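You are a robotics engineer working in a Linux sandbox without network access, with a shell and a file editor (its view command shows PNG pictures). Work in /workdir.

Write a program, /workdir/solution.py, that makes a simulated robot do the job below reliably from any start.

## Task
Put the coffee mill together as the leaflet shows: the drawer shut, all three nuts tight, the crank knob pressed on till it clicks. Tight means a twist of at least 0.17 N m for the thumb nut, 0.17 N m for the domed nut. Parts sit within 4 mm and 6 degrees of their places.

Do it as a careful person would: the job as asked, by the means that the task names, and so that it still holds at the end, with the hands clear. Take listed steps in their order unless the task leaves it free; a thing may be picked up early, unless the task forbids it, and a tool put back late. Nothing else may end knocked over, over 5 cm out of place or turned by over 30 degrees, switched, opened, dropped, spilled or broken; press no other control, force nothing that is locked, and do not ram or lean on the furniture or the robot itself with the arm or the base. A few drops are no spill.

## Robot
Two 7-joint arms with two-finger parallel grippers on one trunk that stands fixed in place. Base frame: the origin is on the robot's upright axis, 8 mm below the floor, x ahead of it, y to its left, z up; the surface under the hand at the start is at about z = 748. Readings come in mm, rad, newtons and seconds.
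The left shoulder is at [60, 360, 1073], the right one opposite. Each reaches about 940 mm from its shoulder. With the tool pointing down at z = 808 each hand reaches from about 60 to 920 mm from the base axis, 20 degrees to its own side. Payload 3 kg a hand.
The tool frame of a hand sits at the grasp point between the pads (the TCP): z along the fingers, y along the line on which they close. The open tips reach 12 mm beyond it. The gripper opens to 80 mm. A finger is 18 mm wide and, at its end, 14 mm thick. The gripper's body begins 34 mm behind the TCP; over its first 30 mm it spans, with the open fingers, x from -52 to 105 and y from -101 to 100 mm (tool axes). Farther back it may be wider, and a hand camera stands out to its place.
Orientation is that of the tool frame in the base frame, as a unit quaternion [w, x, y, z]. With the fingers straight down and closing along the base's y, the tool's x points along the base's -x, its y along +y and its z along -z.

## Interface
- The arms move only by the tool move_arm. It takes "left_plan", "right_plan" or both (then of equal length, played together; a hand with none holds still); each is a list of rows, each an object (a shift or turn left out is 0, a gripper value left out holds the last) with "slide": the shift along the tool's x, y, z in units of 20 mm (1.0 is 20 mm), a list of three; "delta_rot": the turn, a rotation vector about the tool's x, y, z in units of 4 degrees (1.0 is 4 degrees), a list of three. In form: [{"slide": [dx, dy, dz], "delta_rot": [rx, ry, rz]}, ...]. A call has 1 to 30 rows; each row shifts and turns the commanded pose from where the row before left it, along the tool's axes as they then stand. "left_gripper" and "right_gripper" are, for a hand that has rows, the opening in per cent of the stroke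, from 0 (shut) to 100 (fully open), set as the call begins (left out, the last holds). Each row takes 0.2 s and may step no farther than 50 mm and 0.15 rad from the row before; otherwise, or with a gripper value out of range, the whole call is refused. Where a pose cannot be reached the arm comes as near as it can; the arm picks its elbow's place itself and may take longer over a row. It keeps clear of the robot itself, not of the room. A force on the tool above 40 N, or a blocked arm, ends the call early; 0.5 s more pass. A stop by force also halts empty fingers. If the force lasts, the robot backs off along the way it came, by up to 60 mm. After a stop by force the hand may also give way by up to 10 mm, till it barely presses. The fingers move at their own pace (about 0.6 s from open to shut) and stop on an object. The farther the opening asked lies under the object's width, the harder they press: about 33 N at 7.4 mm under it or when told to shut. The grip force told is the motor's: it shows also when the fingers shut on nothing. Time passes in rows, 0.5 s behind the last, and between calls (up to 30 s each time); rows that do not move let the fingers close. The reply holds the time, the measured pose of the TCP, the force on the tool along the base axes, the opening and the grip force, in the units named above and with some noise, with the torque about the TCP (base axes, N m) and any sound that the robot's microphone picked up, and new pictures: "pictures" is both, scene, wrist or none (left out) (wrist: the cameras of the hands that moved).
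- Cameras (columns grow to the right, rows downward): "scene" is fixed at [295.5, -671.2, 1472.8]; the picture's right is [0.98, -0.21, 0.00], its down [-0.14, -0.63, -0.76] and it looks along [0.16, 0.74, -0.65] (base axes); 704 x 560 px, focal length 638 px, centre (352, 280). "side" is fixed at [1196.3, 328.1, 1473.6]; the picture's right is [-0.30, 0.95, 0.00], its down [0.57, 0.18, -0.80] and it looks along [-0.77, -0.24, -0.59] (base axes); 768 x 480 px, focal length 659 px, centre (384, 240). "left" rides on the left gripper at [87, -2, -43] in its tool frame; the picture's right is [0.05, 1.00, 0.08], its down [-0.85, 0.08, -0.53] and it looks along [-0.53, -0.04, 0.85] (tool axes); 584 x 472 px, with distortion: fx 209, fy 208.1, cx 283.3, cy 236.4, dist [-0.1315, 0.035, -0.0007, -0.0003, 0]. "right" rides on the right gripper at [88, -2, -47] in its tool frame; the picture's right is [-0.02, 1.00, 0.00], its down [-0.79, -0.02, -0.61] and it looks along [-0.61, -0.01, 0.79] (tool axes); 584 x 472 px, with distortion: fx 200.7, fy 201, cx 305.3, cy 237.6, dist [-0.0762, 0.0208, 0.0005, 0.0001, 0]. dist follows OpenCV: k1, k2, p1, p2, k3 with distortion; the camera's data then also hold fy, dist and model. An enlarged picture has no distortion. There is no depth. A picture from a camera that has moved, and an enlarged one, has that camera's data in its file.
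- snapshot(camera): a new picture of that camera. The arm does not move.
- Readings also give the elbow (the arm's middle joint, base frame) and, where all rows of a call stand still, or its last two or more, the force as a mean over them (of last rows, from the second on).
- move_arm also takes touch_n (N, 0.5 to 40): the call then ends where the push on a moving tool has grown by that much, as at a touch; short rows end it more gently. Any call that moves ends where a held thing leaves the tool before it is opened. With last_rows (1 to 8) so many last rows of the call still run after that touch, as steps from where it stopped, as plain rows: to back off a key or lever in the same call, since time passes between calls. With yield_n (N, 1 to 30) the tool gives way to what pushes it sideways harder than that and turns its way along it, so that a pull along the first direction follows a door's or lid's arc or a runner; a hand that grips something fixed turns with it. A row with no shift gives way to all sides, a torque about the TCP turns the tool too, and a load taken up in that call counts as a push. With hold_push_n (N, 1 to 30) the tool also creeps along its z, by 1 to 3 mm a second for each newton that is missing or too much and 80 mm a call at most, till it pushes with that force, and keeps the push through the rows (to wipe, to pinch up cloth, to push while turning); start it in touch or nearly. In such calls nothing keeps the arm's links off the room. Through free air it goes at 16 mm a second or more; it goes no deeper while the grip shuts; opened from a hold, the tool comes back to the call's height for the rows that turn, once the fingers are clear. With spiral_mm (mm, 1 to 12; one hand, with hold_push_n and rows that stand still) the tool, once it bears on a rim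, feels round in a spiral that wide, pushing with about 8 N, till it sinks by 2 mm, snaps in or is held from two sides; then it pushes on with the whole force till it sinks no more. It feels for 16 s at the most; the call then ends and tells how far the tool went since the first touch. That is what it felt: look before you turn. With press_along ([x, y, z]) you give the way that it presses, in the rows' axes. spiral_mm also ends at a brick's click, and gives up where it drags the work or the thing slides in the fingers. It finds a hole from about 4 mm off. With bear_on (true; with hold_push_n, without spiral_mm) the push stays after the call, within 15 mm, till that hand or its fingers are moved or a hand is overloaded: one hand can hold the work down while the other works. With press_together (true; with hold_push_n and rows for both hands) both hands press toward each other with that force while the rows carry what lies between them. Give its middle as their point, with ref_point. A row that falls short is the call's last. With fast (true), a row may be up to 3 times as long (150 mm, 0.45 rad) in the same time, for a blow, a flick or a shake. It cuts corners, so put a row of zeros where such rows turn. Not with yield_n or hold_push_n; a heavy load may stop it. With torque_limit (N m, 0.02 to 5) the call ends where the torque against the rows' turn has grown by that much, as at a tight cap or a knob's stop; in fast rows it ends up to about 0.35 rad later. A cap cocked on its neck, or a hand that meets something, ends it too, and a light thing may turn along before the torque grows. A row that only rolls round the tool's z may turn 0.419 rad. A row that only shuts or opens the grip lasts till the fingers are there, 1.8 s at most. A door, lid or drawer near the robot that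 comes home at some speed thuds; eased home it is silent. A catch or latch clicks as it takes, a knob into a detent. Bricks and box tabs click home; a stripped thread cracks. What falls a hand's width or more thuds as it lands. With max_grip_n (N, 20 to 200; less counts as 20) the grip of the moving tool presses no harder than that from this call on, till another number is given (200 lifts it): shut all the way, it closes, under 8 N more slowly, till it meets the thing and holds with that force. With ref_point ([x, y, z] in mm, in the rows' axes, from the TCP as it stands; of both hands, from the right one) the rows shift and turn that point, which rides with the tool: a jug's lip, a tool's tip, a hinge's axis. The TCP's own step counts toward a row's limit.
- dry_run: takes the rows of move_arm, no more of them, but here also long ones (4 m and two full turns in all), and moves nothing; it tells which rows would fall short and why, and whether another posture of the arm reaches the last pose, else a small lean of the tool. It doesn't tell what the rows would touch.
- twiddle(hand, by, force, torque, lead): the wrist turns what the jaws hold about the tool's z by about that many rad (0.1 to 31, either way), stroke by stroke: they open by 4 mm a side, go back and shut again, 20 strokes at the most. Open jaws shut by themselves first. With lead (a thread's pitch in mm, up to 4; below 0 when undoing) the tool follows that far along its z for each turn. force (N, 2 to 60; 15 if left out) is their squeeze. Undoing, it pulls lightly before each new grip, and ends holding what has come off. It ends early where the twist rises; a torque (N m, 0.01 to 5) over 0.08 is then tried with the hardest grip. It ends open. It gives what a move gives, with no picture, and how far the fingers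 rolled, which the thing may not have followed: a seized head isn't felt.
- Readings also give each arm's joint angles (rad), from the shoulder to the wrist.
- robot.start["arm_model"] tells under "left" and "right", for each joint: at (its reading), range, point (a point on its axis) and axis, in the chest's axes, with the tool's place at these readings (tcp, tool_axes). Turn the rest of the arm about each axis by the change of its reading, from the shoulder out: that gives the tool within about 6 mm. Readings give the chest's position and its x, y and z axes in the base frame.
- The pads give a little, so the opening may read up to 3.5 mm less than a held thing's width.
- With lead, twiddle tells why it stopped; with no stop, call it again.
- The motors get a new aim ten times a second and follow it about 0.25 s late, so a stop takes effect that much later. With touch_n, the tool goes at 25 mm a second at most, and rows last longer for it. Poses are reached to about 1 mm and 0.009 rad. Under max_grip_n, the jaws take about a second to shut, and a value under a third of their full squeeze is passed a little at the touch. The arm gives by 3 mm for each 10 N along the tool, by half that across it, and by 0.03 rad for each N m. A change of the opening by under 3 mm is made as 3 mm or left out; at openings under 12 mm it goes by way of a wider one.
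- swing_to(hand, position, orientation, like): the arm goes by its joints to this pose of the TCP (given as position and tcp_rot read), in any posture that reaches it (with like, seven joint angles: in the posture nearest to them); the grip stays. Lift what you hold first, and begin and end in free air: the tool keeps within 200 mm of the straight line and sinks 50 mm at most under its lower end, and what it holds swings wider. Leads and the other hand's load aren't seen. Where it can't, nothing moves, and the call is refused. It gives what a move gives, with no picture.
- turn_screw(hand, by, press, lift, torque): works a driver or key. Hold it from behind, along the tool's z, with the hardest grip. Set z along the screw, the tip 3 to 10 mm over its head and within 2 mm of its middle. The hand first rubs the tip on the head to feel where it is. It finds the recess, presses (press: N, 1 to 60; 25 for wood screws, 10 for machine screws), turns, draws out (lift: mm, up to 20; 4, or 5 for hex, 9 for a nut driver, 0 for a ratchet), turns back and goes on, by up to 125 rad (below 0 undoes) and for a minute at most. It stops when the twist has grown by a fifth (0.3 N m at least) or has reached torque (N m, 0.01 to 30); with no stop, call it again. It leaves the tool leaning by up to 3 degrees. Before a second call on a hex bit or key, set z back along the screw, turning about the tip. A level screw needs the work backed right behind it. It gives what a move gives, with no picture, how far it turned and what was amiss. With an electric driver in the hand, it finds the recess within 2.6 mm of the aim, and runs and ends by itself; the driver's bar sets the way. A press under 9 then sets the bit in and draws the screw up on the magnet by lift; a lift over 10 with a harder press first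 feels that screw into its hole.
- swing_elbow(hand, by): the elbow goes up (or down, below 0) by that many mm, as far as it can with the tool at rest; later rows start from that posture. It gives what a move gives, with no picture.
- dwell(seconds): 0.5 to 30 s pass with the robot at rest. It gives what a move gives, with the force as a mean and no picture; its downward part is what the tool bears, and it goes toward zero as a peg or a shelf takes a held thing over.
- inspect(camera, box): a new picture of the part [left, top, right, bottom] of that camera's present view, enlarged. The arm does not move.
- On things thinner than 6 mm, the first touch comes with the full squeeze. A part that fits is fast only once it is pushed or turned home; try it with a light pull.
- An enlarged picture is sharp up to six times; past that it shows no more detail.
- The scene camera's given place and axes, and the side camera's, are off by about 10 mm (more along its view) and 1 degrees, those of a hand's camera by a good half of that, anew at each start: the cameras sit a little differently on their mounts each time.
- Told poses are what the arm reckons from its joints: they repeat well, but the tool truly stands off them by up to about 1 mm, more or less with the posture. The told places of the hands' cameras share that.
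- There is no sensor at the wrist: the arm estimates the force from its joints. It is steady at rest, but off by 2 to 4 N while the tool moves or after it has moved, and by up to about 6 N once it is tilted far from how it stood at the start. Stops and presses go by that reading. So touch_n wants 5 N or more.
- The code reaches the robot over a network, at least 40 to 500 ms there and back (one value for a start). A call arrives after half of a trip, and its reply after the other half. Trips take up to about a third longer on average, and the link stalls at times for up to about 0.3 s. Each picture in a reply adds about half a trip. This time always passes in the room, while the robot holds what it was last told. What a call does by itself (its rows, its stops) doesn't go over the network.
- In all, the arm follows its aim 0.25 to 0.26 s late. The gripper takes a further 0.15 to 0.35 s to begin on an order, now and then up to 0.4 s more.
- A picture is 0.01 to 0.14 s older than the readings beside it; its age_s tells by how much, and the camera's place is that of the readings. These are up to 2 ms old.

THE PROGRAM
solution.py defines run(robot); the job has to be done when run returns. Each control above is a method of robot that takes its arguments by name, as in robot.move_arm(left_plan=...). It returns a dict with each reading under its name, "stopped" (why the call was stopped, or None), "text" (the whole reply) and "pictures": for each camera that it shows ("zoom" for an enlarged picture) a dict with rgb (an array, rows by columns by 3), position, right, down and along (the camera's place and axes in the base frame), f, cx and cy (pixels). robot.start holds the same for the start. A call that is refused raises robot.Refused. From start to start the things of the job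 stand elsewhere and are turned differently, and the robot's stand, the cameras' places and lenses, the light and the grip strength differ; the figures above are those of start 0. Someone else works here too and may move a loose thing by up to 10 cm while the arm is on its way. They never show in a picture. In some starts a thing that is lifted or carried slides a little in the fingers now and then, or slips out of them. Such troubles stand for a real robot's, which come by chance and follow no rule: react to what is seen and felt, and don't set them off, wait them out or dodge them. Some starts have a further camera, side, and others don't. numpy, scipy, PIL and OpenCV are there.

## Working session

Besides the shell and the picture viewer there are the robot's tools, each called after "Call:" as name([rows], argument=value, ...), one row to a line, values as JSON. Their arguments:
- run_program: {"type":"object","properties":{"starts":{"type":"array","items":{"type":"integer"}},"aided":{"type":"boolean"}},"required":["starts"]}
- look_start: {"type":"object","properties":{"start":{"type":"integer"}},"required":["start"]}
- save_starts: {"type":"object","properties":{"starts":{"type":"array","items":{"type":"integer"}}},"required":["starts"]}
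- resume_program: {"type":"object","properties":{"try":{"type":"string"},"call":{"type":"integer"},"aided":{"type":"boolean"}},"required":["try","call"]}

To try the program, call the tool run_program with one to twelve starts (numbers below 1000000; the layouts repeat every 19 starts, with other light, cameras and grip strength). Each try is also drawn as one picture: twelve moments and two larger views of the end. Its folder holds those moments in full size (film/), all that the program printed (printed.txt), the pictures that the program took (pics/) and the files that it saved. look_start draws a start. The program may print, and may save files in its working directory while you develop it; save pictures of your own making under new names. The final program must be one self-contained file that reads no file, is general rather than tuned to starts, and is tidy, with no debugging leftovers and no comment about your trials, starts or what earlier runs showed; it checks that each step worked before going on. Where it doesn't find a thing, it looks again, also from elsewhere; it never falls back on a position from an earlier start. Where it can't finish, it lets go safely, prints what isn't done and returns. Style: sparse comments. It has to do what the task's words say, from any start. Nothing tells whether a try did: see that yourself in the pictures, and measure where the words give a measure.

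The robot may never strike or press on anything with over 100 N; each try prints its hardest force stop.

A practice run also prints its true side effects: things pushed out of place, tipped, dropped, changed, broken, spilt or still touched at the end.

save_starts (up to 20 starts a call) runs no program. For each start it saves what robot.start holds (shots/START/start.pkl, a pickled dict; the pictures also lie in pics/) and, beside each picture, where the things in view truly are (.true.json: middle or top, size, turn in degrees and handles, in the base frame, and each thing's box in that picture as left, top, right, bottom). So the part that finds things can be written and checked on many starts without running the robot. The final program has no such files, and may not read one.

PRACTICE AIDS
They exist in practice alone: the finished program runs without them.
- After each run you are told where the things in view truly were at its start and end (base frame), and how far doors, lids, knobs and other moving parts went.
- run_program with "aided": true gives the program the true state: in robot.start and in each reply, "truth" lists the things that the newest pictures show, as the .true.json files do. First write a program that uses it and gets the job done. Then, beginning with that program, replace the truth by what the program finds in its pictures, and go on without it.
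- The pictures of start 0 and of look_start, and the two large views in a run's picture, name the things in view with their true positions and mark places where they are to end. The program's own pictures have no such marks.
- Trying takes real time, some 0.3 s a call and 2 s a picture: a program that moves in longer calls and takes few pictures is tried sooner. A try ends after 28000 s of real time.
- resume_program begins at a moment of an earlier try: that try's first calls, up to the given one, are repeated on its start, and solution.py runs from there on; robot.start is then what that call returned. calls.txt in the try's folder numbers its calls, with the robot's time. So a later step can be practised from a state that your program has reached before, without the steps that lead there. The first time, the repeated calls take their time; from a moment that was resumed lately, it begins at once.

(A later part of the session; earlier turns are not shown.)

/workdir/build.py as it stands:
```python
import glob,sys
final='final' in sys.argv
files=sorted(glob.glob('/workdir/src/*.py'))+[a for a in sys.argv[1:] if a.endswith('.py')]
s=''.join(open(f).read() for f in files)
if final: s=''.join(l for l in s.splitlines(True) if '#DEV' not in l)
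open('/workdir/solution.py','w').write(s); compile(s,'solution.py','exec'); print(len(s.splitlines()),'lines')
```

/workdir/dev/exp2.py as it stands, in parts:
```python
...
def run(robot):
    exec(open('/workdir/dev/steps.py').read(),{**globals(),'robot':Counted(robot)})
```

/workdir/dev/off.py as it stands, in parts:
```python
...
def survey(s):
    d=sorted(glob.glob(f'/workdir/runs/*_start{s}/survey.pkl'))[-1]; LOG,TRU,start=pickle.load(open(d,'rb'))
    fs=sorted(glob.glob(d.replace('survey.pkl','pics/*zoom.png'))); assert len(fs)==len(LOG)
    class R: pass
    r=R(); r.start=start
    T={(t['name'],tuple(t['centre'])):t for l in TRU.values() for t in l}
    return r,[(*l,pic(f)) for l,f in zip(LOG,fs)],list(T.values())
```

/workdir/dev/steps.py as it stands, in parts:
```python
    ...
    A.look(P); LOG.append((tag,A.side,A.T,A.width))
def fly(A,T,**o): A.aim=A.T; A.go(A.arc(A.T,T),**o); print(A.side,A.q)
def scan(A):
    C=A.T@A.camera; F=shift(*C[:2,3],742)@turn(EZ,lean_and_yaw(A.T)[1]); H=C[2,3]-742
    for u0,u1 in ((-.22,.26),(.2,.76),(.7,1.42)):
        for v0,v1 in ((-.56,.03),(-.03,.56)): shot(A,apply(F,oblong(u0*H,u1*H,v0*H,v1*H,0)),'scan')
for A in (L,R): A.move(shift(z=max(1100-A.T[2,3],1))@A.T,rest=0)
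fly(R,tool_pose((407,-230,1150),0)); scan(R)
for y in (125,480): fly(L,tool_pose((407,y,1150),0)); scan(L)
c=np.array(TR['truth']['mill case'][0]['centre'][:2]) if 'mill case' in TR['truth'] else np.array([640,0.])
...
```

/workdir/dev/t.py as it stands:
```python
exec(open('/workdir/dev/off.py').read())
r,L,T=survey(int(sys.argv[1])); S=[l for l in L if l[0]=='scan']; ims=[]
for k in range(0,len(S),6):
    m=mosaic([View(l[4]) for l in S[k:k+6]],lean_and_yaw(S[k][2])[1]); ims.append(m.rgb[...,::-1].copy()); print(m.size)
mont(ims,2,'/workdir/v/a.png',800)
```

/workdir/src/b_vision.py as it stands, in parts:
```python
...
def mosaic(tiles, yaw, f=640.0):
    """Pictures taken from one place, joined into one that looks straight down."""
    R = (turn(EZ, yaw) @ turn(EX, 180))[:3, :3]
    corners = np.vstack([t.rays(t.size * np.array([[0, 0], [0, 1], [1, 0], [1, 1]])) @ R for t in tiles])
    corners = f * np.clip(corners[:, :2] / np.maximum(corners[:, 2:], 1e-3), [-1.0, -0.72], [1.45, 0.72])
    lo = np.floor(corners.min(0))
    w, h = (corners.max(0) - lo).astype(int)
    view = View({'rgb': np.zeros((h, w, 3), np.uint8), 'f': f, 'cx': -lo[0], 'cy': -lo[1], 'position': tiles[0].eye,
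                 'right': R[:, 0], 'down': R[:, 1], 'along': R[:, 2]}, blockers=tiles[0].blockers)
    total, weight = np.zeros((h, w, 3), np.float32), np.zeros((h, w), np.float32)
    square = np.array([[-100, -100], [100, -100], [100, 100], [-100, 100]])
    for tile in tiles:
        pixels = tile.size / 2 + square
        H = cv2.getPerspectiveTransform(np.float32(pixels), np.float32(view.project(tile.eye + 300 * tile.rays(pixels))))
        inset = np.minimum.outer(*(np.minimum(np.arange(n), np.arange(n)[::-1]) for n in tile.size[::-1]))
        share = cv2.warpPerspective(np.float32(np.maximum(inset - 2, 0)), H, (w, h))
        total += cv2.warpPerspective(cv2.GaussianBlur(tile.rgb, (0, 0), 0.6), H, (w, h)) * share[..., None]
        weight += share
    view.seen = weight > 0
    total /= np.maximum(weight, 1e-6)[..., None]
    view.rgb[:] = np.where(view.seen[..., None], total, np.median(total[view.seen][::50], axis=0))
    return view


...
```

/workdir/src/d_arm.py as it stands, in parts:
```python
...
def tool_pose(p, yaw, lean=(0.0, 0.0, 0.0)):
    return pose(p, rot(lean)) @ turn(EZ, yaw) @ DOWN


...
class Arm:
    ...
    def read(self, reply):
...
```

View /workdir/v/a.png

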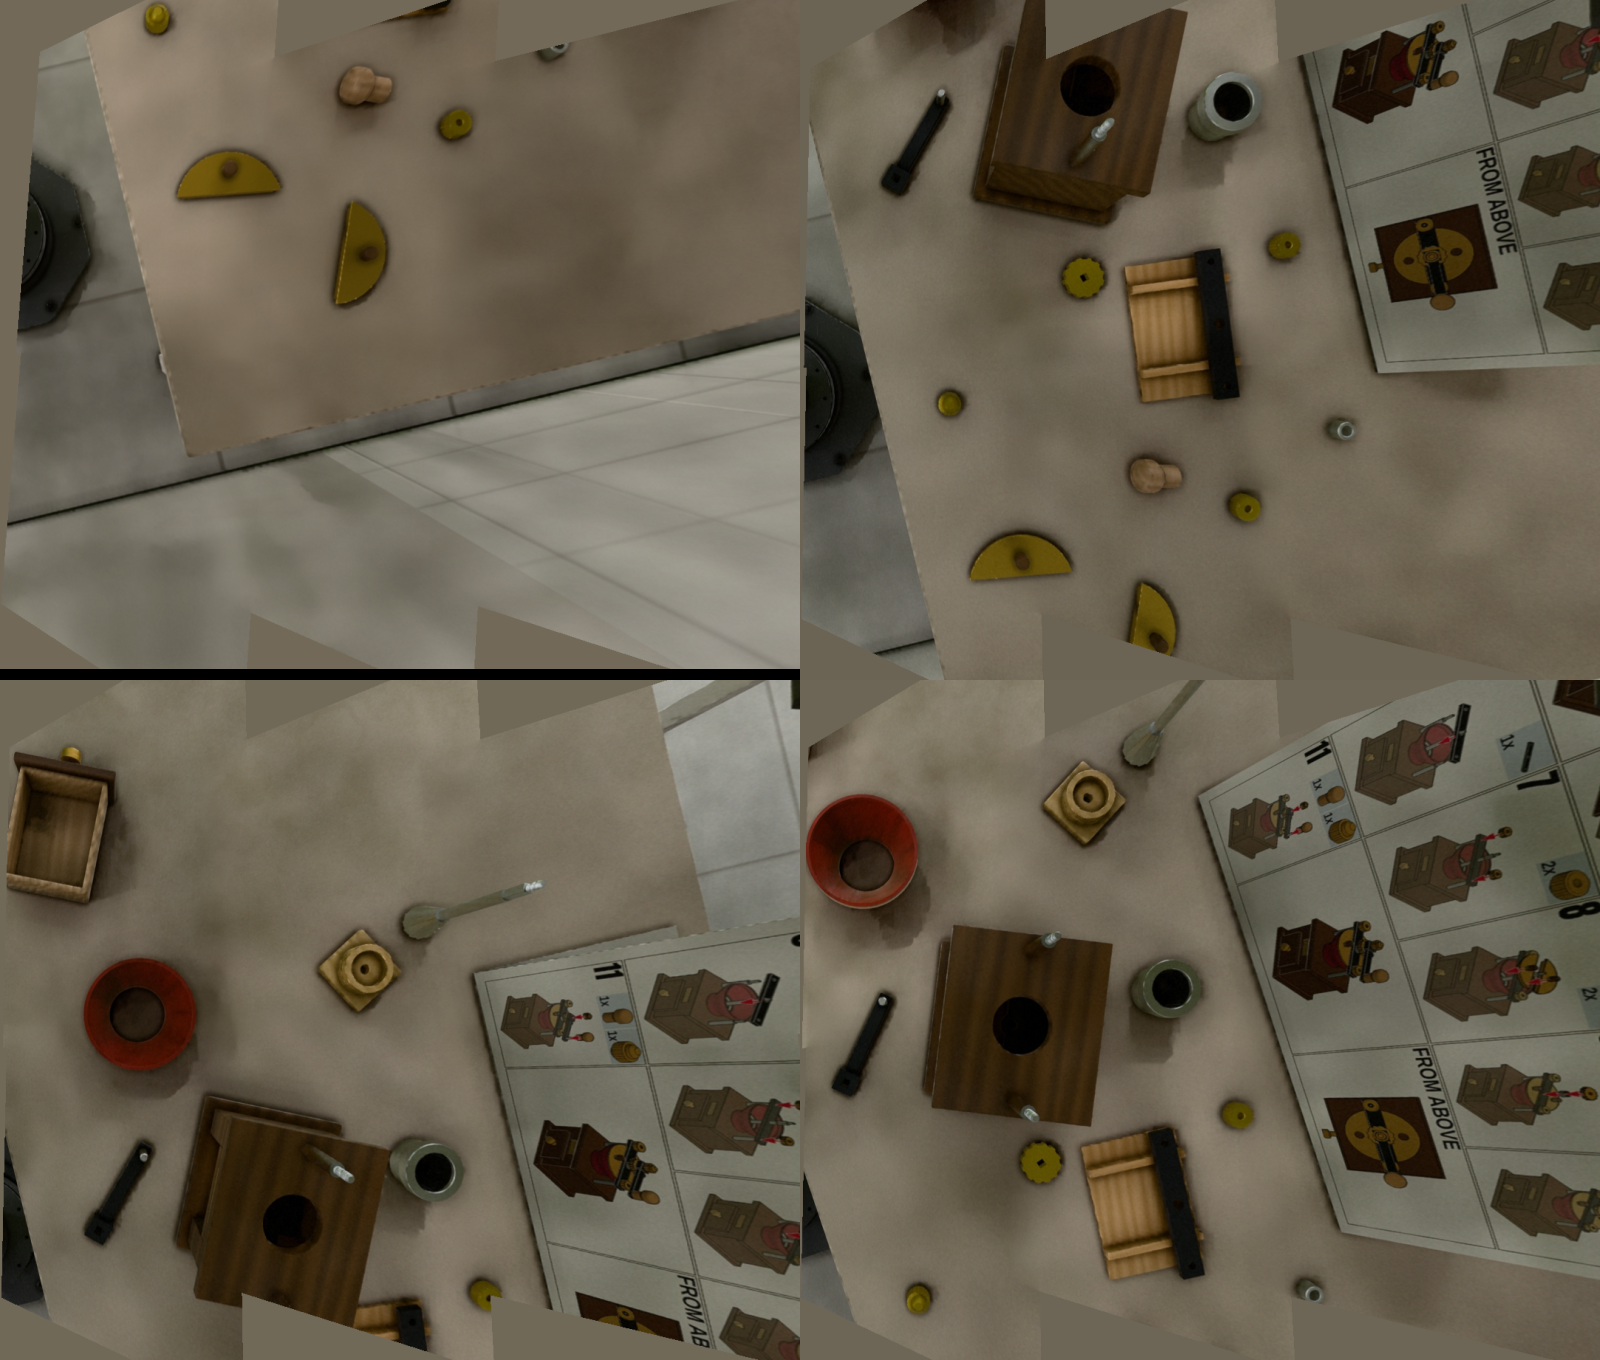

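```bash
cd /workdir && python3 - <<'EOF'
p='dev/steps.py'; s=open(p).read()
s=s.replace("; print(A.side,A.q)","").replace("(.7,1.42)","(.7,1.5)")
s=s.replace("""fly(R,tool_pose((407,-230,1150),0)); scan(R)
for y in (125,480): fly(L,tool_pose((407,y,1150),0)); scan(L)""","""mid=(L.T[1,3]+R.T[1,3])/2+20
A,O=(L,R) if mid>0 else (R,L)
fly(O,tool_pose((395,mid+320*O.sign,1150),0)); scan(O)
for y in (mid,mid+320*A.sign): fly(A,tool_pose((395,y,1150),0)); scan(A)""")
open(p,'w').write(s)
EOF
sed -i 's/\[1.45, 0.72\]/[1.52, 0.72]/' src/b_vision.py; python3 build.py dev/trace.py dev/exp2.py; (for i in $(seq 1 30); do sleep 5; free -m | sed -n 2p; done > /tmp/mem.txt &)
```

```text
1088 lines
```

Call:
run_program(starts=[4,5,6,7,8,9,10,11,12,13,14,15], aided=true)

```text
start 4: the program ran to its end; ended at 56 s after 54 calls; force stops 0; side effects: none; picture: runs/022_start4/film.png
truly, at the start (base frame, mm): mill case middle [639.0, 319.0, 833.0], turned 3.0 degrees; grounds drawer middle [431.0, 212.0, 773.0], turned -33.0 degrees; burr ring middle [585.0, 566.0, 766.0], turned 1.0 degrees; burr spindle middle [595.0, 179.0, 822.0], turned -92.0 degrees; bean hopper middle [397.0, 615.0, 774.0], turned -15.0 degrees; bridge bar middle [661.0, 88.0, 767.0], turned -71.0 degrees; half lid middle [584.0, -120.0, 761.0], turned 4.0 degrees; half lid middle [424.0, -195.0, 761.0], turned 142.0 degrees; spacer sleeve middle [478.0, 350.0, 756.0], turned 138.0 degrees; setting ring middle [749.0, 91.0, 753.0], turned -89.0 degrees; crank arm middle [523.0, 82.0, 762.0], turned 155.0 degrees; thumb nut middle [346.0, 179.0, 756.0], turned -133.0 degrees; thumb nut middle [445.0, 64.0, 756.0], turned 39.0 degrees; domed nut middle [321.0, 341.0, 759.0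], turned 61.0 degrees; crank knob middle [526.0, -6.0, 764.0], turned 50.0 degrees; spindle holder middle [541.0, 479.0, 761.0], turned -99.0 degrees
truly, at the end (base frame, mm): mill case middle [639.0, 319.0, 833.0], turned 3.0 degrees; grounds drawer middle [431.0, 212.0, 773.0], turned -33.0 degrees; burr ring middle [585.0, 566.0, 766.0], turned 1.0 degrees; burr spindle middle [595.0, 179.0, 822.0], turned -92.0 degrees; bean hopper middle [397.0, 615.0, 774.0], turned -15.0 degrees; bridge bar middle [661.0, 88.0, 767.0], turned -71.0 degrees; half lid middle [584.0, -120.0, 761.0], turned 4.0 degrees; half lid middle [424.0, -195.0, 761.0], turned 142.0 degrees; spacer sleeve middle [478.0, 350.0, 756.0], turned 138.0 degrees; setting ring middle [749.0, 91.0, 753.0], turned -89.0 degrees; crank arm middle [523.0, 82.0, 762.0], turned 155.0 degrees; thumb nut middle [346.0, 179.0, 756.0], turned -133.0 degrees; thumb nut middle [445.0, 64.0, 756.0], turned 39.0 degrees; domed nut middle [321.0, 341.0, 759.0], turned 61.0 degrees; crank knob middle [526.0, -6.0, 764.0], turned 50.0 degrees; parts rest middle [636.0, 79.0, 756.0], turned -71.0 degrees

start 5: the program ran to its end; ended at 48 s after 55 calls; force stops 0; side effects: none; picture: runs/022_start5/film.png
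truly, at the start (base frame, mm): mill case middle [557.0, 62.0, 819.0], turned 22.0 degrees; grounds drawer middle [466.0, 265.0, 759.0], turned -46.0 degrees; burr ring middle [485.0, 464.0, 752.0], turned 44.0 degrees; burr spindle middle [643.0, 383.0, 808.0], turned -39.0 degrees; bean hopper middle [624.0, 503.0, 759.0], turned -94.0 degrees; bridge bar middle [633.0, -176.0, 752.0], turned -96.0 degrees; half lid middle [390.0, -334.0, 747.0], turned -109.0 degrees; half lid middle [540.0, -349.0, 747.0], turned 69.0 degrees; spacer sleeve middle [400.0, -28.0, 742.0], turned -178.0 degrees; setting ring middle [506.0, -96.0, 739.0], turned 6.0 degrees; crank arm middle [766.0, 61.0, 748.0], turned -64.0 degrees; thumb nut middle [568.0, -56.0, 742.0], turned -109.0 degrees; thumb nut middle [407.0, 122.0, 742.0], turned -41.0 degrees; domed nut middle [666.0, -374.0, 745.0], turned 118.0 degrees; crank knob middle [766.0, -33.0, 749.0], turned 119.0 degrees; parts rest middle [607.0, -173.0, 741.0], turned -96.0 degrees
truly, at the end (base frame, mm): mill case middle [557.0, 62.0, 819.0], turned 22.0 degrees; grounds drawer middle [466.0, 265.0, 759.0], turned -46.0 degrees; burr ring middle [485.0, 464.0, 752.0], turned 44.0 degrees; burr spindle middle [643.0, 383.0, 808.0], turned -39.0 degrees; bean hopper middle [624.0, 503.0, 759.0], turned -94.0 degrees; bridge bar middle [633.0, -176.0, 752.0], turned -96.0 degrees; half lid middle [390.0, -334.0, 747.0], turned -109.0 degrees; half lid middle [540.0, -349.0, 747.0], turned 69.0 degrees; spacer sleeve middle [400.0, -28.0, 742.0], turned -178.0 degrees; setting ring middle [506.0, -96.0, 739.0], turned 6.0 degrees; crank arm middle [766.0, 61.0, 748.0], turned -64.0 degrees; thumb nut middle [568.0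, -56.0, 742.0], turned -109.0 degrees; thumb nut middle [407.0, 122.0, 742.0], turned -41.0 degrees; domed nut middle [666.0, -374.0, 745.0], turned 118.0 degrees; crank knob middle [766.0, -33.0, 749.0], turned 119.0 degrees

start 6: the program ran to its end; ended at 45 s after 54 calls; force stops 0; side effects: none; picture: runs/022_start6/film.png
truly, at the start (base frame, mm): mill case middle [712.0, 102.0, 817.0], turned 135.0 degrees; grounds drawer middle [402.0, 289.0, 757.0], turned -70.0 degrees; burr ring middle [465.0, 106.0, 750.0], turned -66.0 degrees; burr spindle middle [562.0, 164.0, 806.0], turned 44.0 degrees; bean hopper middle [439.0, 489.0, 757.0], turned 162.0 degrees; bridge bar middle [604.0, -101.0, 751.0], turned -62.0 degrees; half lid middle [453.0, -297.0, 745.0], turned -71.0 degrees; half lid middle [659.0, -322.0, 745.0], turned -120.0 degrees; spacer sleeve middle [730.0, -106.0, 740.0], turned 41.0 degrees; setting ring middle [516.0, 46.0, 737.0], turned 119.0 degrees; crank arm middle [504.0, 7.0, 751.0], turned -109.0 degrees; thumb nut middle [844.0, -130.0, 740.0], turned 33.0 degrees; thumb nut middle [532.0, 257.0, 740.0], turned 77.0 degrees; domed nut middle [825.0, -35.0, 743.0], turned 143.0 degrees; crank knob middle [403.0, -35.0, 747.0], turned 128.0 degrees; parts rest middle [579.0, -114.0, 740.0], turned -62.0 degrees
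truly, at the end (base frame, mm): mill case middle [712.0, 102.0, 817.0], turned 135.0 degrees; grounds drawer middle [402.0, 289.0, 757.0], turned -70.0 degrees; burr ring middle [465.0, 106.0, 750.0], turned -66.0 degrees; burr spindle middle [562.0, 164.0, 806.0], turned 44.0 degrees; bean hopper middle [439.0, 489.0, 757.0], turned 162.0 degrees; bridge bar middle [604.0, -101.0, 751.0], turned -62.0 degrees; half lid middle [453.0, -297.0, 745.0], turned -71.0 degrees; half lid middle [659.0, -322.0, 745.0], turned -120.0 degrees; spacer sleeve middle [730.0, -106.0, 740.0], turned 41.0 degrees; setting ring middle [516.0, 46.0, 737.0], turned 119.0 degrees; crank arm middle [504.0, 7.0, 751.0], turned -109.0 degrees; thumb nut middle [844.0, -130.0, 740.0], turned 33.0 degrees; thumb nut middle [532.0, 257.0, 740.0], turned 77.0 degrees; domed nut middle [825.0, -35.0, 743.0], turned 143.0 degrees; crank knob middle [403.0, -35.0, 747.0], turned 128.0 degrees; parts rest middle [579.0, -114.0, 740.0], turned -62.0 degrees

start 7: the program ran to its end; ended at 48 s after 54 calls; force stops 0; side effects: none; picture: runs/022_start7/film.png
truly, at the start (base frame, mm): mill case middle [615.0, 67.0, 816.0], turned 161.0 degrees; grounds drawer middle [403.0, 168.0, 759.0], turned 65.0 degrees; burr ring middle [731.0, 357.0, 752.0], turned -26.0 degrees; burr spindle middle [648.0, 384.0, 805.0], turned 67.0 degrees; bean hopper middle [366.0, 326.0, 759.0], turned -172.0 degrees; bridge bar middle [645.0, -127.0, 753.0], turned -94.0 degrees; half lid middle [615.0, -312.0, 748.0], turned -156.0 degrees; half lid middle [526.0, -354.0, 748.0], turned -109.0 degrees; spacer sleeve middle [341.0, -16.0, 742.0], turned 109.0 degrees; setting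 ring middle [437.0, -51.0, 740.0], turned -75.0 degrees; crank arm middle [354.0, -339.0, 748.0], turned 123.0 degrees; thumb nut middle [714.0, -188.0, 742.0], turned 5.0 degrees; thumb nut middle [380.0, -327.0, 742.0], turned 94.0 degrees; domed nut middle [526.0, 133.0, 745.0], turned 178.0 degrees; crank knob middle [443.0, -225.0, 750.0], turned -95.0 degrees; spindle holder middle [564.0, 233.0, 747.0], turned -126.0 degrees
truly, at the end (base frame, mm): mill case middle [615.0, 67.0, 816.0], turned 161.0 degrees; grounds drawer middle [403.0, 168.0, 759.0], turned 65.0 degrees; burr ring middle [731.0, 357.0, 752.0], turned -26.0 degrees; burr spindle middle [648.0, 384.0, 805.0], turned 67.0 degrees; bean hopper middle [366.0, 326.0, 759.0], turned -172.0 degrees; bridge bar middle [645.0, -127.0, 753.0], turned -94.0 degrees; half lid middle [615.0, -312.0, 748.0], turned -156.0 degrees; half lid middle [526.0, -354.0, 748.0], turned -109.0 degrees; spacer sleeve middle [341.0, -16.0, 742.0], turned 109.0 degrees; setting ring middle [437.0, -51.0, 740.0], turned -75.0 degrees; crank arm middle [354.0, -339.0, 748.0], turned 123.0 degrees; thumb nut middle [714.0, -188.0, 742.0], turned 5.0 degrees; thumb nut middle [380.0, -327.0, 742.0], turned 94.0 degrees; domed nut middle [526.0, 133.0, 745.0], turned 178.0 degrees; crank knob middle [443.0, -225.0, 750.0], turned -95.0 degrees; leaflet middle [864.0, -4.0, 863.0], turned -97.0 degrees

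start 8: the program ran to its end; ended at 56 s after 54 calls; force stops 0; side effects: none; picture: runs/022_start8/film.png
truly, at the start (base frame, mm): mill case middle [712.0, 65.0, 814.0], turned 97.0 degrees; grounds drawer middle [416.0, 50.0, 756.0], turned 7.0 degrees; burr ring middle [609.0, 284.0, 748.0], turned 140.0 degrees; burr spindle middle [388.0, 272.0, 803.0], turned 132.0 degrees; bean hopper middle [497.0, 243.0, 756.0], turned 43.0 degrees; bridge bar middle [728.0, -148.0, 750.0], turned -73.0 degrees; half lid middle [705.0, -371.0, 744.0], turned -11.0 degrees; half lid middle [892.0, -157.0, 744.0], turned -33.0 degrees; spacer sleeve middle [597.0, -222.0, 739.0], turned 23.0 degrees; setting ring middle [834.0, -345.0, 736.0], turned -91.0 degrees; crank arm middle [562.0, -394.0, 745.0], turned -155.0 degrees; thumb nut middle [590.0, -138.0, 739.0], turned 133.0 degrees; thumb nut middle [631.0, -42.0, 739.0], turned 71.0 degrees; domed nut middle [500.0, -347.0, 742.0], turned -131.0 degrees; crank knob middle [474.0, -195.0, 746.0], turned 175.0 degrees; spindle holder middle [646.0, 207.0, 744.0], turned -76.0 degrees
truly, at the end (base frame, mm): mill case middle [712.0, 65.0, 814.0], turned 97.0 degrees; grounds drawer middle [416.0, 50.0, 756.0], turned 7.0 degrees; burr ring middle [609.0, 284.0, 748.0], turned 140.0 degrees; burr spindle middle [388.0, 272.0, 803.0], turned 132.0 degrees; bean hopper middle [497.0, 243.0, 756.0], turned 43.0 degrees; bridge bar middle [728.0, -148.0, 750.0], turned -73.0 degrees; half lid middle [705.0, -371.0, 744.0], turned -11.0 degrees; half lid middle [892.0, -157.0, 744.0], turned -33.0 degrees; spacer sleeve middle [597.0, -222.0, 739.0], turned 23.0 degrees; setting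 ring middle [834.0, -345.0, 736.0], turned -91.0 degrees; crank arm middle [562.0, -394.0, 745.0], turned -155.0 degrees; thumb nut middle [590.0, -138.0, 739.0], turned 133.0 degrees; thumb nut middle [631.0, -42.0, 739.0], turned 71.0 degrees; domed nut middle [500.0, -347.0, 742.0], turned -131.0 degrees; crank knob middle [474.0, -195.0, 746.0], turned 175.0 degrees

start 9: the program ran to its end; ended at 57 s after 55 calls; force stops 0; side effects: none; picture: runs/022_start9/film.png
truly, at the start (base frame, mm): 
truly, at the end (base frame, mm): mill case middle [640.0, -16.0, 833.0], turned -47.0 degrees; grounds drawer middle [463.0, 146.0, 774.0], turned -19.0 degrees; burr ring middle [667.0, 317.0, 766.0], turned -150.0 degrees; burr spindle middle [364.0, -31.0, 821.0], turned 175.0 degrees; bean hopper middle [432.0, 339.0, 774.0], turned 35.0 degrees; bridge bar middle [630.0, -233.0, 767.0], turned 111.0 degrees; half lid middle [474.0, -270.0, 762.0], turned -126.0 degrees; half lid middle [561.0, -383.0, 762.0], turned -170.0 degrees; spacer sleeve middle [479.0, -5.0, 757.0], turned 134.0 degrees; setting ring middle [431.0, -144.0, 754.0], turned -133.0 degrees; crank arm middle [358.0, -362.0, 763.0], turned 5.0 degrees; thumb nut middle [328.0, 55.0, 756.0], turned -32.0 degrees; thumb nut middle [393.0, -96.0, 756.0], turned 70.0 degrees; domed nut middle [742.0, -240.0, 759.0], turned 66.0 degrees; crank knob middle [493.0, -446.0, 764.0], turned 109.0 degrees; leaflet middle [902.0, 25.0, 892.0], turned -98.0 degrees

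start 10: the program ran to its end; ended at 49 s after 54 calls; force stops 0; side effects: none; picture: runs/022_start10/film.png
truly, at the start (base frame, mm): mill case middle [610.0, 307.0, 818.0], turned -96.0 degrees; grounds drawer middle [424.0, 190.0, 762.0], turned -76.0 degrees; burr ring middle [732.0, 356.0, 755.0], turned -127.0 degrees; burr spindle middle [689.0, 601.0, 807.0], turned -71.0 degrees; bean hopper middle [423.0, 573.0, 762.0], turned -100.0 degrees; bridge bar middle [649.0, 42.0, 756.0], turned -83.0 degrees; half lid middle [516.0, -67.0, 751.0], turned 69.0 degrees; half lid middle [765.0, 89.0, 751.0], turned -111.0 degrees; spacer sleeve middle [679.0, 183.0, 745.0], turned 91.0 degrees; setting ring middle [802.0, -57.0, 743.0], turned -8.0 degrees; crank arm middle [748.0, -77.0, 751.0], turned -59.0 degrees; thumb nut middle [617.0, 144.0, 745.0], turned -26.0 degrees; thumb nut middle [597.0, -140.0, 745.0], turned 8.0 degrees; domed nut middle [704.0, -127.0, 748.0], turned 112.0 degrees; crank knob middle [419.0, 45.0, 753.0], turned 147.0 degrees; parts rest middle [623.0, 39.0, 746.0], turned -83.0 degrees
truly, at the end (base frame, mm): mill case middle [610.0, 307.0, 818.0], turned -96.0 degrees; grounds drawer middle [424.0, 190.0, 762.0], turned -76.0 degrees; burr ring middle [732.0, 356.0, 755.0], turned -127.0 degrees; burr spindle middle [689.0, 601.0, 807.0], turned -71.0 degrees; bean hopper middle [423.0, 573.0, 762.0], turned -100.0 degrees; bridge bar middle [649.0, 42.0, 756.0], turned -83.0 degrees; half lid middle [516.0, -67.0, 751.0], turned 69.0 degrees; half lid middle [765.0, 89.0, 751.0], turned -111.0 degrees; spacer sleeve middle [679.0, 183.0, 745.0], turned 91.0 degrees; setting ring middle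 [802.0, -57.0, 743.0], turned -8.0 degrees; crank arm middle [748.0, -77.0, 751.0], turned -59.0 degrees; thumb nut middle [617.0, 144.0, 745.0], turned -26.0 degrees; thumb nut middle [597.0, -140.0, 745.0], turned 8.0 degrees; domed nut middle [704.0, -127.0, 748.0], turned 112.0 degrees; crank knob middle [419.0, 45.0, 753.0], turned 147.0 degrees; parts rest middle [623.0, 39.0, 746.0], turned -83.0 degrees

start 11: the program ran to its end; ended at 60 s after 54 calls; force stops 0; side effects: none; picture: runs/022_start11/film.png
truly, at the start (base frame, mm): mill case middle [608.0, 129.0, 822.0], turned -65.0 degrees; grounds drawer middle [617.0, 444.0, 762.0], turned -167.0 degrees; burr ring middle [779.0, 169.0, 755.0], turned 173.0 degrees; burr spindle middle [803.0, 331.0, 811.0], turned -14.0 degrees; bean hopper middle [580.0, 277.0, 762.0], turned 74.0 degrees; bridge bar middle [664.0, -121.0, 755.0], turned 63.0 degrees; half lid middle [451.0, -315.0, 750.0], turned 177.0 degrees; half lid middle [730.0, -341.0, 750.0], turned -19.0 degrees; spacer sleeve middle [553.0, -106.0, 745.0], turned -16.0 degrees; setting ring middle [772.0, -113.0, 742.0], turned -87.0 degrees; crank arm middle [780.0, 12.0, 751.0], turned -4.0 degrees; thumb nut middle [750.0, 72.0, 745.0], turned 150.0 degrees; thumb nut middle [525.0, -47.0, 745.0], turned 87.0 degrees; domed nut middle [526.0, -206.0, 747.0], turned -96.0 degrees; crank knob middle [471.0, -77.0, 752.0], turned -126.0 degrees; parts rest middle [660.0, -114.0, 744.0], turned -91.0 degrees
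truly, at the end (base frame, mm): mill case middle [608.0, 129.0, 822.0], turned -65.0 degrees; grounds drawer middle [617.0, 444.0, 762.0], turned -167.0 degrees; burr ring middle [779.0, 169.0, 755.0], turned 173.0 degrees; burr spindle middle [803.0, 331.0, 811.0], turned -14.0 degrees; bean hopper middle [580.0, 277.0, 762.0], turned 74.0 degrees; bridge bar middle [664.0, -121.0, 755.0], turned 63.0 degrees; half lid middle [451.0, -315.0, 750.0], turned 177.0 degrees; half lid middle [730.0, -341.0, 750.0], turned -19.0 degrees; spacer sleeve middle [553.0, -106.0, 745.0], turned -16.0 degrees; setting ring middle [772.0, -113.0, 742.0], turned -87.0 degrees; crank arm middle [780.0, 12.0, 751.0], turned -4.0 degrees; thumb nut middle [750.0, 72.0, 745.0], turned 150.0 degrees; thumb nut middle [525.0, -47.0, 745.0], turned 87.0 degrees; domed nut middle [526.0, -206.0, 747.0], turned -96.0 degrees; crank knob middle [471.0, -77.0, 752.0], turned -126.0 degrees

start 12: the program ran to its end; ended at 51 s after 55 calls; force stops 0; side effects: none; picture: runs/022_start12/film.png
truly, at the start (base frame, mm): mill case middle [550.0, 185.0, 831.0], turned -87.0 degrees; grounds drawer middle [542.0, 532.0, 773.0], turned -9.0 degrees; burr ring middle [514.0, 414.0, 766.0], turned -89.0 degrees; burr spindle middle [682.0, 266.0, 820.0], turned -83.0 degrees; bean hopper middle [374.0, 242.0, 773.0], turned -25.0 degrees; bridge bar middle [620.0, -31.0, 767.0], turned -116.0 degrees; half lid middle [317.0, -182.0, 762.0], turned 162.0 degrees; half lid middle [462.0, -164.0, 762.0], turned -114.0 degrees; spacer sleeve middle [657.0, 95.0, 756.0], turned -15.0 degrees; setting ring middle [724.0, -166.0, 753.0], turned 10.0 degrees; crank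 arm middle [623.0, -166.0, 762.0], turned -55.0 degrees; thumb nut middle [374.0, -31.0, 756.0], turned 74.0 degrees; thumb nut middle [441.0, 94.0, 756.0], turned 145.0 degrees; domed nut middle [318.0, 77.0, 759.0], turned 68.0 degrees; crank knob middle [431.0, -2.0, 764.0], turned -79.0 degrees; spindle holder middle [596.0, 384.0, 761.0], turned 78.0 degrees
truly, at the end (base frame, mm): mill case middle [550.0, 185.0, 831.0], turned -87.0 degrees; grounds drawer middle [542.0, 532.0, 773.0], turned -9.0 degrees; burr ring middle [514.0, 414.0, 766.0], turned -89.0 degrees; burr spindle middle [682.0, 266.0, 820.0], turned -83.0 degrees; bean hopper middle [374.0, 242.0, 773.0], turned -25.0 degrees; bridge bar middle [620.0, -31.0, 767.0], turned -116.0 degrees; half lid middle [317.0, -182.0, 762.0], turned 162.0 degrees; half lid middle [462.0, -164.0, 762.0], turned -114.0 degrees; spacer sleeve middle [657.0, 95.0, 756.0], turned -15.0 degrees; setting ring middle [724.0, -166.0, 753.0], turned 10.0 degrees; crank arm middle [623.0, -166.0, 762.0], turned -55.0 degrees; thumb nut middle [374.0, -31.0, 756.0], turned 74.0 degrees; thumb nut middle [441.0, 94.0, 756.0], turned 145.0 degrees; domed nut middle [318.0, 77.0, 759.0], turned 68.0 degrees; crank knob middle [431.0, -2.0, 764.0], turned -79.0 degrees; parts rest middle [609.0, -23.0, 756.0], turned -98.0 degrees

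start 13: the program ran to its end; ended at 46 s after 54 calls; force stops 0; side effects: none; picture: runs/022_start13/film.png
truly, at the start (base frame, mm): 
truly, at the end (base frame, mm): mill case middle [672.0, 345.0, 823.0], turned -177.0 degrees; grounds drawer middle [365.0, 464.0, 766.0], turned -147.0 degrees; burr ring middle [707.0, 493.0, 758.0], turned 16.0 degrees; burr spindle middle [631.0, 134.0, 812.0], turned 27.0 degrees; bean hopper middle [421.0, 628.0, 766.0], turned 15.0 degrees; bridge bar middle [804.0, 105.0, 760.0], turned -85.0 degrees; half lid middle [566.0, -191.0, 754.0], turned -2.0 degrees; half lid middle [784.0, -36.0, 754.0], turned 159.0 degrees; spacer sleeve middle [513.0, 214.0, 749.0], turned -106.0 degrees; setting ring middle [531.0, 436.0, 746.0], turned -157.0 degrees; crank arm middle [506.0, -50.0, 755.0], turned -23.0 degrees; thumb nut middle [637.0, 232.0, 749.0], turned -69.0 degrees; thumb nut middle [453.0, -149.0, 749.0], turned -169.0 degrees; domed nut middle [427.0, 92.0, 752.0], turned -38.0 degrees; crank knob middle [479.0, 150.0, 756.0], turned -63.0 degrees

start 14: the program ran to its end; ended at 63 s after 54 calls; force stops 0; side effects: none; picture: runs/022_start14/film.png
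truly, at the start (base frame, mm): mill case middle [628.0, 105.0, 817.0], turned 39.0 degrees; grounds drawer middle [555.0, 347.0, 757.0], turned -12.0 degrees; burr ring middle [696.0, 363.0, 750.0], turned 96.0 degrees; burr spindle middle [380.0, 267.0, 806.0], turned -179.0 degrees; bean hopper middle [457.0, 124.0, 757.0], turned -93.0 degrees; bridge bar middle [682.0, -81.0, 750.0], turned -89.0 degrees; half lid middle [539.0, -244.0, 745.0], turned 164.0 degrees; half lid middle [877.0, -125.0, 745.0], turned -41.0 degrees; spacer sleeve middle [803.0, -31.0, 740.0], turned 61.0 degrees; setting ring middle [455.0, -18.0, 737.0], turned -144.0 degrees; crank arm middle [520.0, -103.0, 746.0], turned 102.0 degrees; thumb nut middle [442.0, -122.0, 740.0], turned 23.0 degrees; thumb nut middle [726.0, -237.0, 740.0], turned 69.0 degrees; domed nut middle [643.0, -333.0, 743.0], turned 55.0 degrees; crank knob middle [777.0, -336.0, 747.0], turned 62.0 degrees; parts rest middle [656.0, -82.0, 739.0], turned -89.0 degrees
truly, at the end (base frame, mm): mill case middle [628.0, 105.0, 817.0], turned 39.0 degrees; grounds drawer middle [555.0, 347.0, 757.0], turned -12.0 degrees; burr ring middle [696.0, 363.0, 750.0], turned 96.0 degrees; burr spindle middle [380.0, 267.0, 806.0], turned -179.0 degrees; bean hopper middle [457.0, 124.0, 757.0], turned -93.0 degrees; bridge bar middle [682.0, -81.0, 750.0], turned -89.0 degrees; half lid middle [539.0, -244.0, 745.0], turned 164.0 degrees; half lid middle [877.0, -125.0, 745.0], turned -41.0 degrees; spacer sleeve middle [803.0, -31.0, 740.0], turned 61.0 degrees; setting ring middle [455.0, -18.0, 737.0], turned -144.0 degrees; crank arm middle [520.0, -103.0, 746.0], turned 102.0 degrees; thumb nut middle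 [442.0, -122.0, 740.0], turned 23.0 degrees; thumb nut middle [726.0, -237.0, 740.0], turned 69.0 degrees; domed nut middle [643.0, -333.0, 743.0], turned 55.0 degrees; crank knob middle [777.0, -336.0, 747.0], turned 62.0 degrees; parts rest middle [656.0, -82.0, 739.0], turned -89.0 degrees

start 15: the program ran to its end; ended at 53 s after 55 calls; force stops 0; side effects: none; picture: runs/022_start15/film.png
truly, at the start (base frame, mm): mill case middle [535.0, 180.0, 818.0], turned -66.0 degrees; grounds drawer middle [426.0, 335.0, 761.0], turned 79.0 degrees; burr ring middle [663.0, 472.0, 755.0], turned 140.0 degrees; burr spindle middle [665.0, 365.0, 807.0], turned 16.0 degrees; bean hopper middle [462.0, 466.0, 762.0], turned 102.0 degrees; bridge bar middle [637.0, 38.0, 756.0], turned -78.0 degrees; half lid middle [595.0, -167.0, 750.0], turned -124.0 degrees; half lid middle [448.0, -97.0, 750.0], turned 137.0 degrees; spacer sleeve middle [659.0, 210.0, 745.0], turned -33.0 degrees; setting ring middle [391.0, 86.0, 742.0], turned 130.0 degrees; crank arm middle [736.0, -155.0, 751.0], turned -61.0 degrees; thumb nut middle [444.0, 117.0, 745.0], turned -115.0 degrees; thumb nut middle [481.0, 35.0, 745.0], turned -107.0 degrees; domed nut middle [707.0, -189.0, 748.0], turned 127.0 degrees; crank knob middle [348.0, -8.0, 752.0], turned -47.0 degrees; spindle holder middle [543.0, 389.0, 750.0], turned -46.0 degrees
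truly, at the end (base frame, mm): mill case middle [535.0, 180.0, 818.0], turned -66.0 degrees; grounds drawer middle [426.0, 335.0, 761.0], turned 79.0 degrees; burr ring middle [663.0, 472.0, 755.0], turned 140.0 degrees; burr spindle middle [665.0, 365.0, 807.0], turned 16.0 degrees; bean hopper middle [462.0, 466.0, 762.0], turned 102.0 degrees; bridge bar middle [637.0, 38.0, 756.0], turned -78.0 degrees; half lid middle [595.0, -167.0, 750.0], turned -124.0 degrees; half lid middle [448.0, -97.0, 750.0], turned 137.0 degrees; spacer sleeve middle [659.0, 210.0, 745.0], turned -33.0 degrees; setting ring middle [391.0, 86.0, 742.0], turned 130.0 degrees; crank arm middle [736.0, -155.0, 751.0], turned -61.0 degrees; thumb nut middle [444.0, 117.0, 745.0], turned -115.0 degrees; thumb nut middle [481.0, 35.0, 745.0], turned -107.0 degrees; domed nut middle [707.0, -189.0, 748.0], turned 127.0 degrees; crank knob middle [348.0, -8.0, 752.0], turned -47.0 degrees; parts rest middle [611.0, 33.0, 746.0], turned -78.0 degrees
```

```bash
cd /workdir; ls -l --time-style=full-iso runs/022*/survey.pkl | cut -c44-53 | tr '\n' ' '; sort -k3 -n /tmp/mem.txt | tail -1; nproc
```

```text
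 12:56:11.  12:56:42.  12:57:04.  12:56:08.  12:56:46.  12:57:07.  12:56:42.  12:56:09.  12:57:01.  12:56:11.  12:56:43.  12:57:10. Mem:            3984         758        2977          13         471        3226
2
```

Call:
run_program(starts=[16,17,18,25], aided=true)

```text
start 16: the program ran to its end; ended at 50 s after 54 calls; force stops 0; side effects: none; picture: runs/023_start16/film.png
truly, at the start (base frame, mm): mill case middle [620.0, 184.0, 817.0], turned -76.0 degrees; grounds drawer middle [474.0, 303.0, 758.0], turned -95.0 degrees; burr ring middle [684.0, 497.0, 751.0], turned 104.0 degrees; burr spindle middle [495.0, 168.0, 805.0], turned 82.0 degrees; bean hopper middle [549.0, 481.0, 759.0], turned 118.0 degrees; bridge bar middle [672.0, -37.0, 752.0], turned -50.0 degrees; half lid middle [512.0, -148.0, 747.0], turned -166.0 degrees; half lid middle [616.0, -210.0, 747.0], turned -12.0 degrees; spacer sleeve middle [618.0, 299.0, 741.0], turned 168.0 degrees; setting ring middle [788.0, -116.0, 739.0], turned 152.0 degrees; crank arm middle [473.0, 21.0, 747.0], turned 96.0 degrees; thumb nut middle [522.0, 28.0, 741.0], turned -145.0 degrees; thumb nut middle [405.0, 191.0, 741.0], turned 177.0 degrees; domed nut middle [499.0, 79.0, 744.0], turned -121.0 degrees; crank knob middle [659.0, 76.0, 749.0], turned 12.0 degrees; parts rest middle [660.0, -42.0, 742.0], turned -55.0 degrees
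truly, at the end (base frame, mm): mill case middle [620.0, 184.0, 817.0], turned -76.0 degrees; grounds drawer middle [474.0, 303.0, 758.0], turned -95.0 degrees; burr ring middle [684.0, 497.0, 751.0], turned 104.0 degrees; burr spindle middle [495.0, 168.0, 805.0], turned 82.0 degrees; bean hopper middle [549.0, 481.0, 759.0], turned 118.0 degrees; bridge bar middle [672.0, -37.0, 752.0], turned -50.0 degrees; half lid middle [512.0, -148.0, 747.0], turned -166.0 degrees; half lid middle [616.0, -210.0, 747.0], turned -12.0 degrees; spacer sleeve middle [618.0, 299.0, 741.0], turned 168.0 degrees; setting ring middle [788.0, -116.0, 739.0], turned 152.0 degrees; crank arm middle [473.0, 21.0, 747.0], turned 96.0 degrees; thumb nut middle [522.0, 28.0, 741.0], turned -145.0 degrees; thumb nut middle [405.0, 191.0, 741.0], turned 177.0 degrees; domed nut middle [499.0, 79.0, 744.0], turned -121.0 degrees; crank knob middle [659.0, 76.0, 749.0], turned 12.0 degrees; leaflet middle [830.0, 224.0, 873.0], turned -78.0 degrees

start 17: the program ran to its end; ended at 66 s after 55 calls; force stops 0; side effects: none; picture: runs/023_start17/film.png
truly, at the start (base frame, mm): mill case middle [483.0, 63.0, 832.0], turned -108.0 degrees; grounds drawer middle [479.0, 256.0, 772.0], turned 148.0 degrees; burr ring middle [595.0, 352.0, 765.0], turned 69.0 degrees; burr spindle middle [768.0, 278.0, 821.0], turned -161.0 degrees; bean hopper middle [457.0, 473.0, 773.0], turned -130.0 degrees; bridge bar middle [597.0, -126.0, 766.0], turned 76.0 degrees; half lid middle [531.0, -330.0, 761.0], turned 162.0 degrees; half lid middle [316.0, -184.0, 761.0], turned -15.0 degrees; spacer sleeve middle [350.0, 165.0, 755.0], turned -166.0 degrees; setting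 ring middle [397.0, -91.0, 752.0], turned 116.0 degrees; crank arm middle [654.0, 12.0, 761.0], turned -104.0 degrees; thumb nut middle [459.0, -239.0, 755.0], turned 61.0 degrees; thumb nut middle [419.0, -195.0, 755.0], turned -80.0 degrees; domed nut middle [682.0, -153.0, 758.0], turned 21.0 degrees; crank knob middle [356.0, -275.0, 763.0], turned 115.0 degrees; spindle holder middle [644.0, 266.0, 760.0], turned -134.0 degrees
truly, at the end (base frame, mm): mill case middle [483.0, 63.0, 832.0], turned -108.0 degrees; grounds drawer middle [479.0, 256.0, 772.0], turned 148.0 degrees; burr ring middle [595.0, 352.0, 765.0], turned 69.0 degrees; burr spindle middle [768.0, 278.0, 821.0], turned -161.0 degrees; bean hopper middle [457.0, 473.0, 773.0], turned -130.0 degrees; bridge bar middle [597.0, -126.0, 766.0], turned 76.0 degrees; half lid middle [531.0, -330.0, 761.0], turned 162.0 degrees; half lid middle [316.0, -184.0, 761.0], turned -15.0 degrees; spacer sleeve middle [350.0, 165.0, 755.0], turned -166.0 degrees; setting ring middle [397.0, -91.0, 752.0], turned 116.0 degrees; crank arm middle [654.0, 12.0, 761.0], turned -104.0 degrees; thumb nut middle [459.0, -239.0, 755.0], turned 61.0 degrees; thumb nut middle [419.0, -195.0, 755.0], turned -80.0 degrees; domed nut middle [682.0, -153.0, 758.0], turned 21.0 degrees; crank knob middle [356.0, -275.0, 763.0], turned 115.0 degrees

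start 18: the program ran to its end; ended at 57 s after 54 calls; force stops 0; side effects: none; picture: runs/023_start18/film.png
truly, at the start (base frame, mm): mill case middle [558.0, -43.0, 823.0], turned -99.0 degrees; grounds drawer middle [521.0, 179.0, 767.0], turned -8.0 degrees; burr ring middle [682.0, 195.0, 760.0], turned -99.0 degrees; burr spindle middle [787.0, 26.0, 812.0], turned -91.0 degrees; bean hopper middle [646.0, 347.0, 767.0], turned 69.0 degrees; bridge bar middle [586.0, -279.0, 761.0], turned -129.0 degrees; half lid middle [388.0, -25.0, 755.0], turned 16.0 degrees; half lid middle [472.0, -422.0, 755.0], turned -76.0 degrees; spacer sleeve middle [346.0, -296.0, 750.0], turned 128.0 degrees; setting ring middle [713.0, -62.0, 747.0], turned -38.0 degrees; crank arm middle [697.0, -172.0, 756.0], turned 170.0 degrees; thumb nut middle [348.0, -180.0, 750.0], turned -75.0 degrees; thumb nut middle [401.0, 113.0, 750.0], turned -111.0 degrees; domed nut middle [682.0, -348.0, 753.0], turned -43.0 degrees; crank knob middle [332.0, -130.0, 757.0], turned 171.0 degrees; parts rest middle [566.0, -263.0, 750.0], turned -129.0 degrees
truly, at the end (base frame, mm): mill case middle [558.0, -43.0, 823.0], turned -99.0 degrees; grounds drawer middle [521.0, 179.0, 767.0], turned -8.0 degrees; burr ring middle [682.0, 195.0, 760.0], turned -99.0 degrees; burr spindle middle [787.0, 26.0, 812.0], turned -91.0 degrees; bean hopper middle [646.0, 347.0, 767.0], turned 69.0 degrees; bridge bar middle [586.0, -279.0, 761.0], turned -129.0 degrees; half lid middle [388.0, -25.0, 755.0], turned 16.0 degrees; half lid middle [472.0, -422.0, 755.0], turned -76.0 degrees; spacer sleeve middle [346.0, -296.0, 750.0], turned 128.0 degrees; setting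 ring middle [713.0, -62.0, 747.0], turned -38.0 degrees; crank arm middle [697.0, -172.0, 756.0], turned 170.0 degrees; thumb nut middle [348.0, -180.0, 750.0], turned -75.0 degrees; thumb nut middle [401.0, 113.0, 750.0], turned -111.0 degrees; domed nut middle [682.0, -348.0, 753.0], turned -43.0 degrees; crank knob middle [332.0, -130.0, 757.0], turned 171.0 degrees; spindle holder middle [720.0, 60.0, 755.0], turned -112.0 degrees

start 25: the program ran to its end; ended at 52 s after 54 calls; force stops 0; side effects: none; picture: runs/023_start25/film.png
truly, at the start (base frame, mm): mill case middle [712.0, 102.0, 817.0], turned 135.0 degrees; grounds drawer middle [402.0, 289.0, 757.0], turned -70.0 degrees; burr ring middle [465.0, 106.0, 750.0], turned -66.0 degrees; burr spindle middle [562.0, 164.0, 806.0], turned 44.0 degrees; bean hopper middle [439.0, 489.0, 757.0], turned 162.0 degrees; bridge bar middle [604.0, -101.0, 751.0], turned -62.0 degrees; half lid middle [453.0, -297.0, 745.0], turned -71.0 degrees; half lid middle [659.0, -322.0, 745.0], turned -120.0 degrees; spacer sleeve middle [730.0, -106.0, 740.0], turned 41.0 degrees; setting ring middle [516.0, 46.0, 737.0], turned 119.0 degrees; crank arm middle [504.0, 7.0, 751.0], turned -109.0 degrees; thumb nut middle [844.0, -130.0, 740.0], turned 33.0 degrees; thumb nut middle [532.0, 257.0, 740.0], turned 77.0 degrees; domed nut middle [825.0, -35.0, 743.0], turned 143.0 degrees; crank knob middle [403.0, -35.0, 747.0], turned 128.0 degrees; spindle holder middle [651.0, 266.0, 745.0], turned -77.0 degrees
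truly, at the end (base frame, mm): mill case middle [712.0, 102.0, 817.0], turned 135.0 degrees; grounds drawer middle [402.0, 289.0, 757.0], turned -70.0 degrees; burr ring middle [465.0, 106.0, 750.0], turned -66.0 degrees; burr spindle middle [562.0, 164.0, 806.0], turned 44.0 degrees; bean hopper middle [439.0, 489.0, 757.0], turned 162.0 degrees; bridge bar middle [604.0, -101.0, 751.0], turned -62.0 degrees; half lid middle [453.0, -297.0, 745.0], turned -71.0 degrees; half lid middle [659.0, -322.0, 745.0], turned -120.0 degrees; spacer sleeve middle [730.0, -106.0, 740.0], turned 41.0 degrees; setting ring middle [516.0, 46.0, 737.0], turned 119.0 degrees; crank arm middle [504.0, 7.0, 751.0], turned -109.0 degrees; thumb nut middle [844.0, -130.0, 740.0], turned 33.0 degrees; thumb nut middle [532.0, 257.0, 740.0], turned 77.0 degrees; domed nut middle [825.0, -35.0, 743.0], turned 143.0 degrees; crank knob middle [403.0, -35.0, 747.0], turned 128.0 degrees; parts rest middle [579.0, -114.0, 740.0], turned -62.0 degrees
```

```bash
cd /workdir
python3 dev/t.py 25
```

```text
[1119  921]
[1156  921]
[1153  921]
[1154  921]
```

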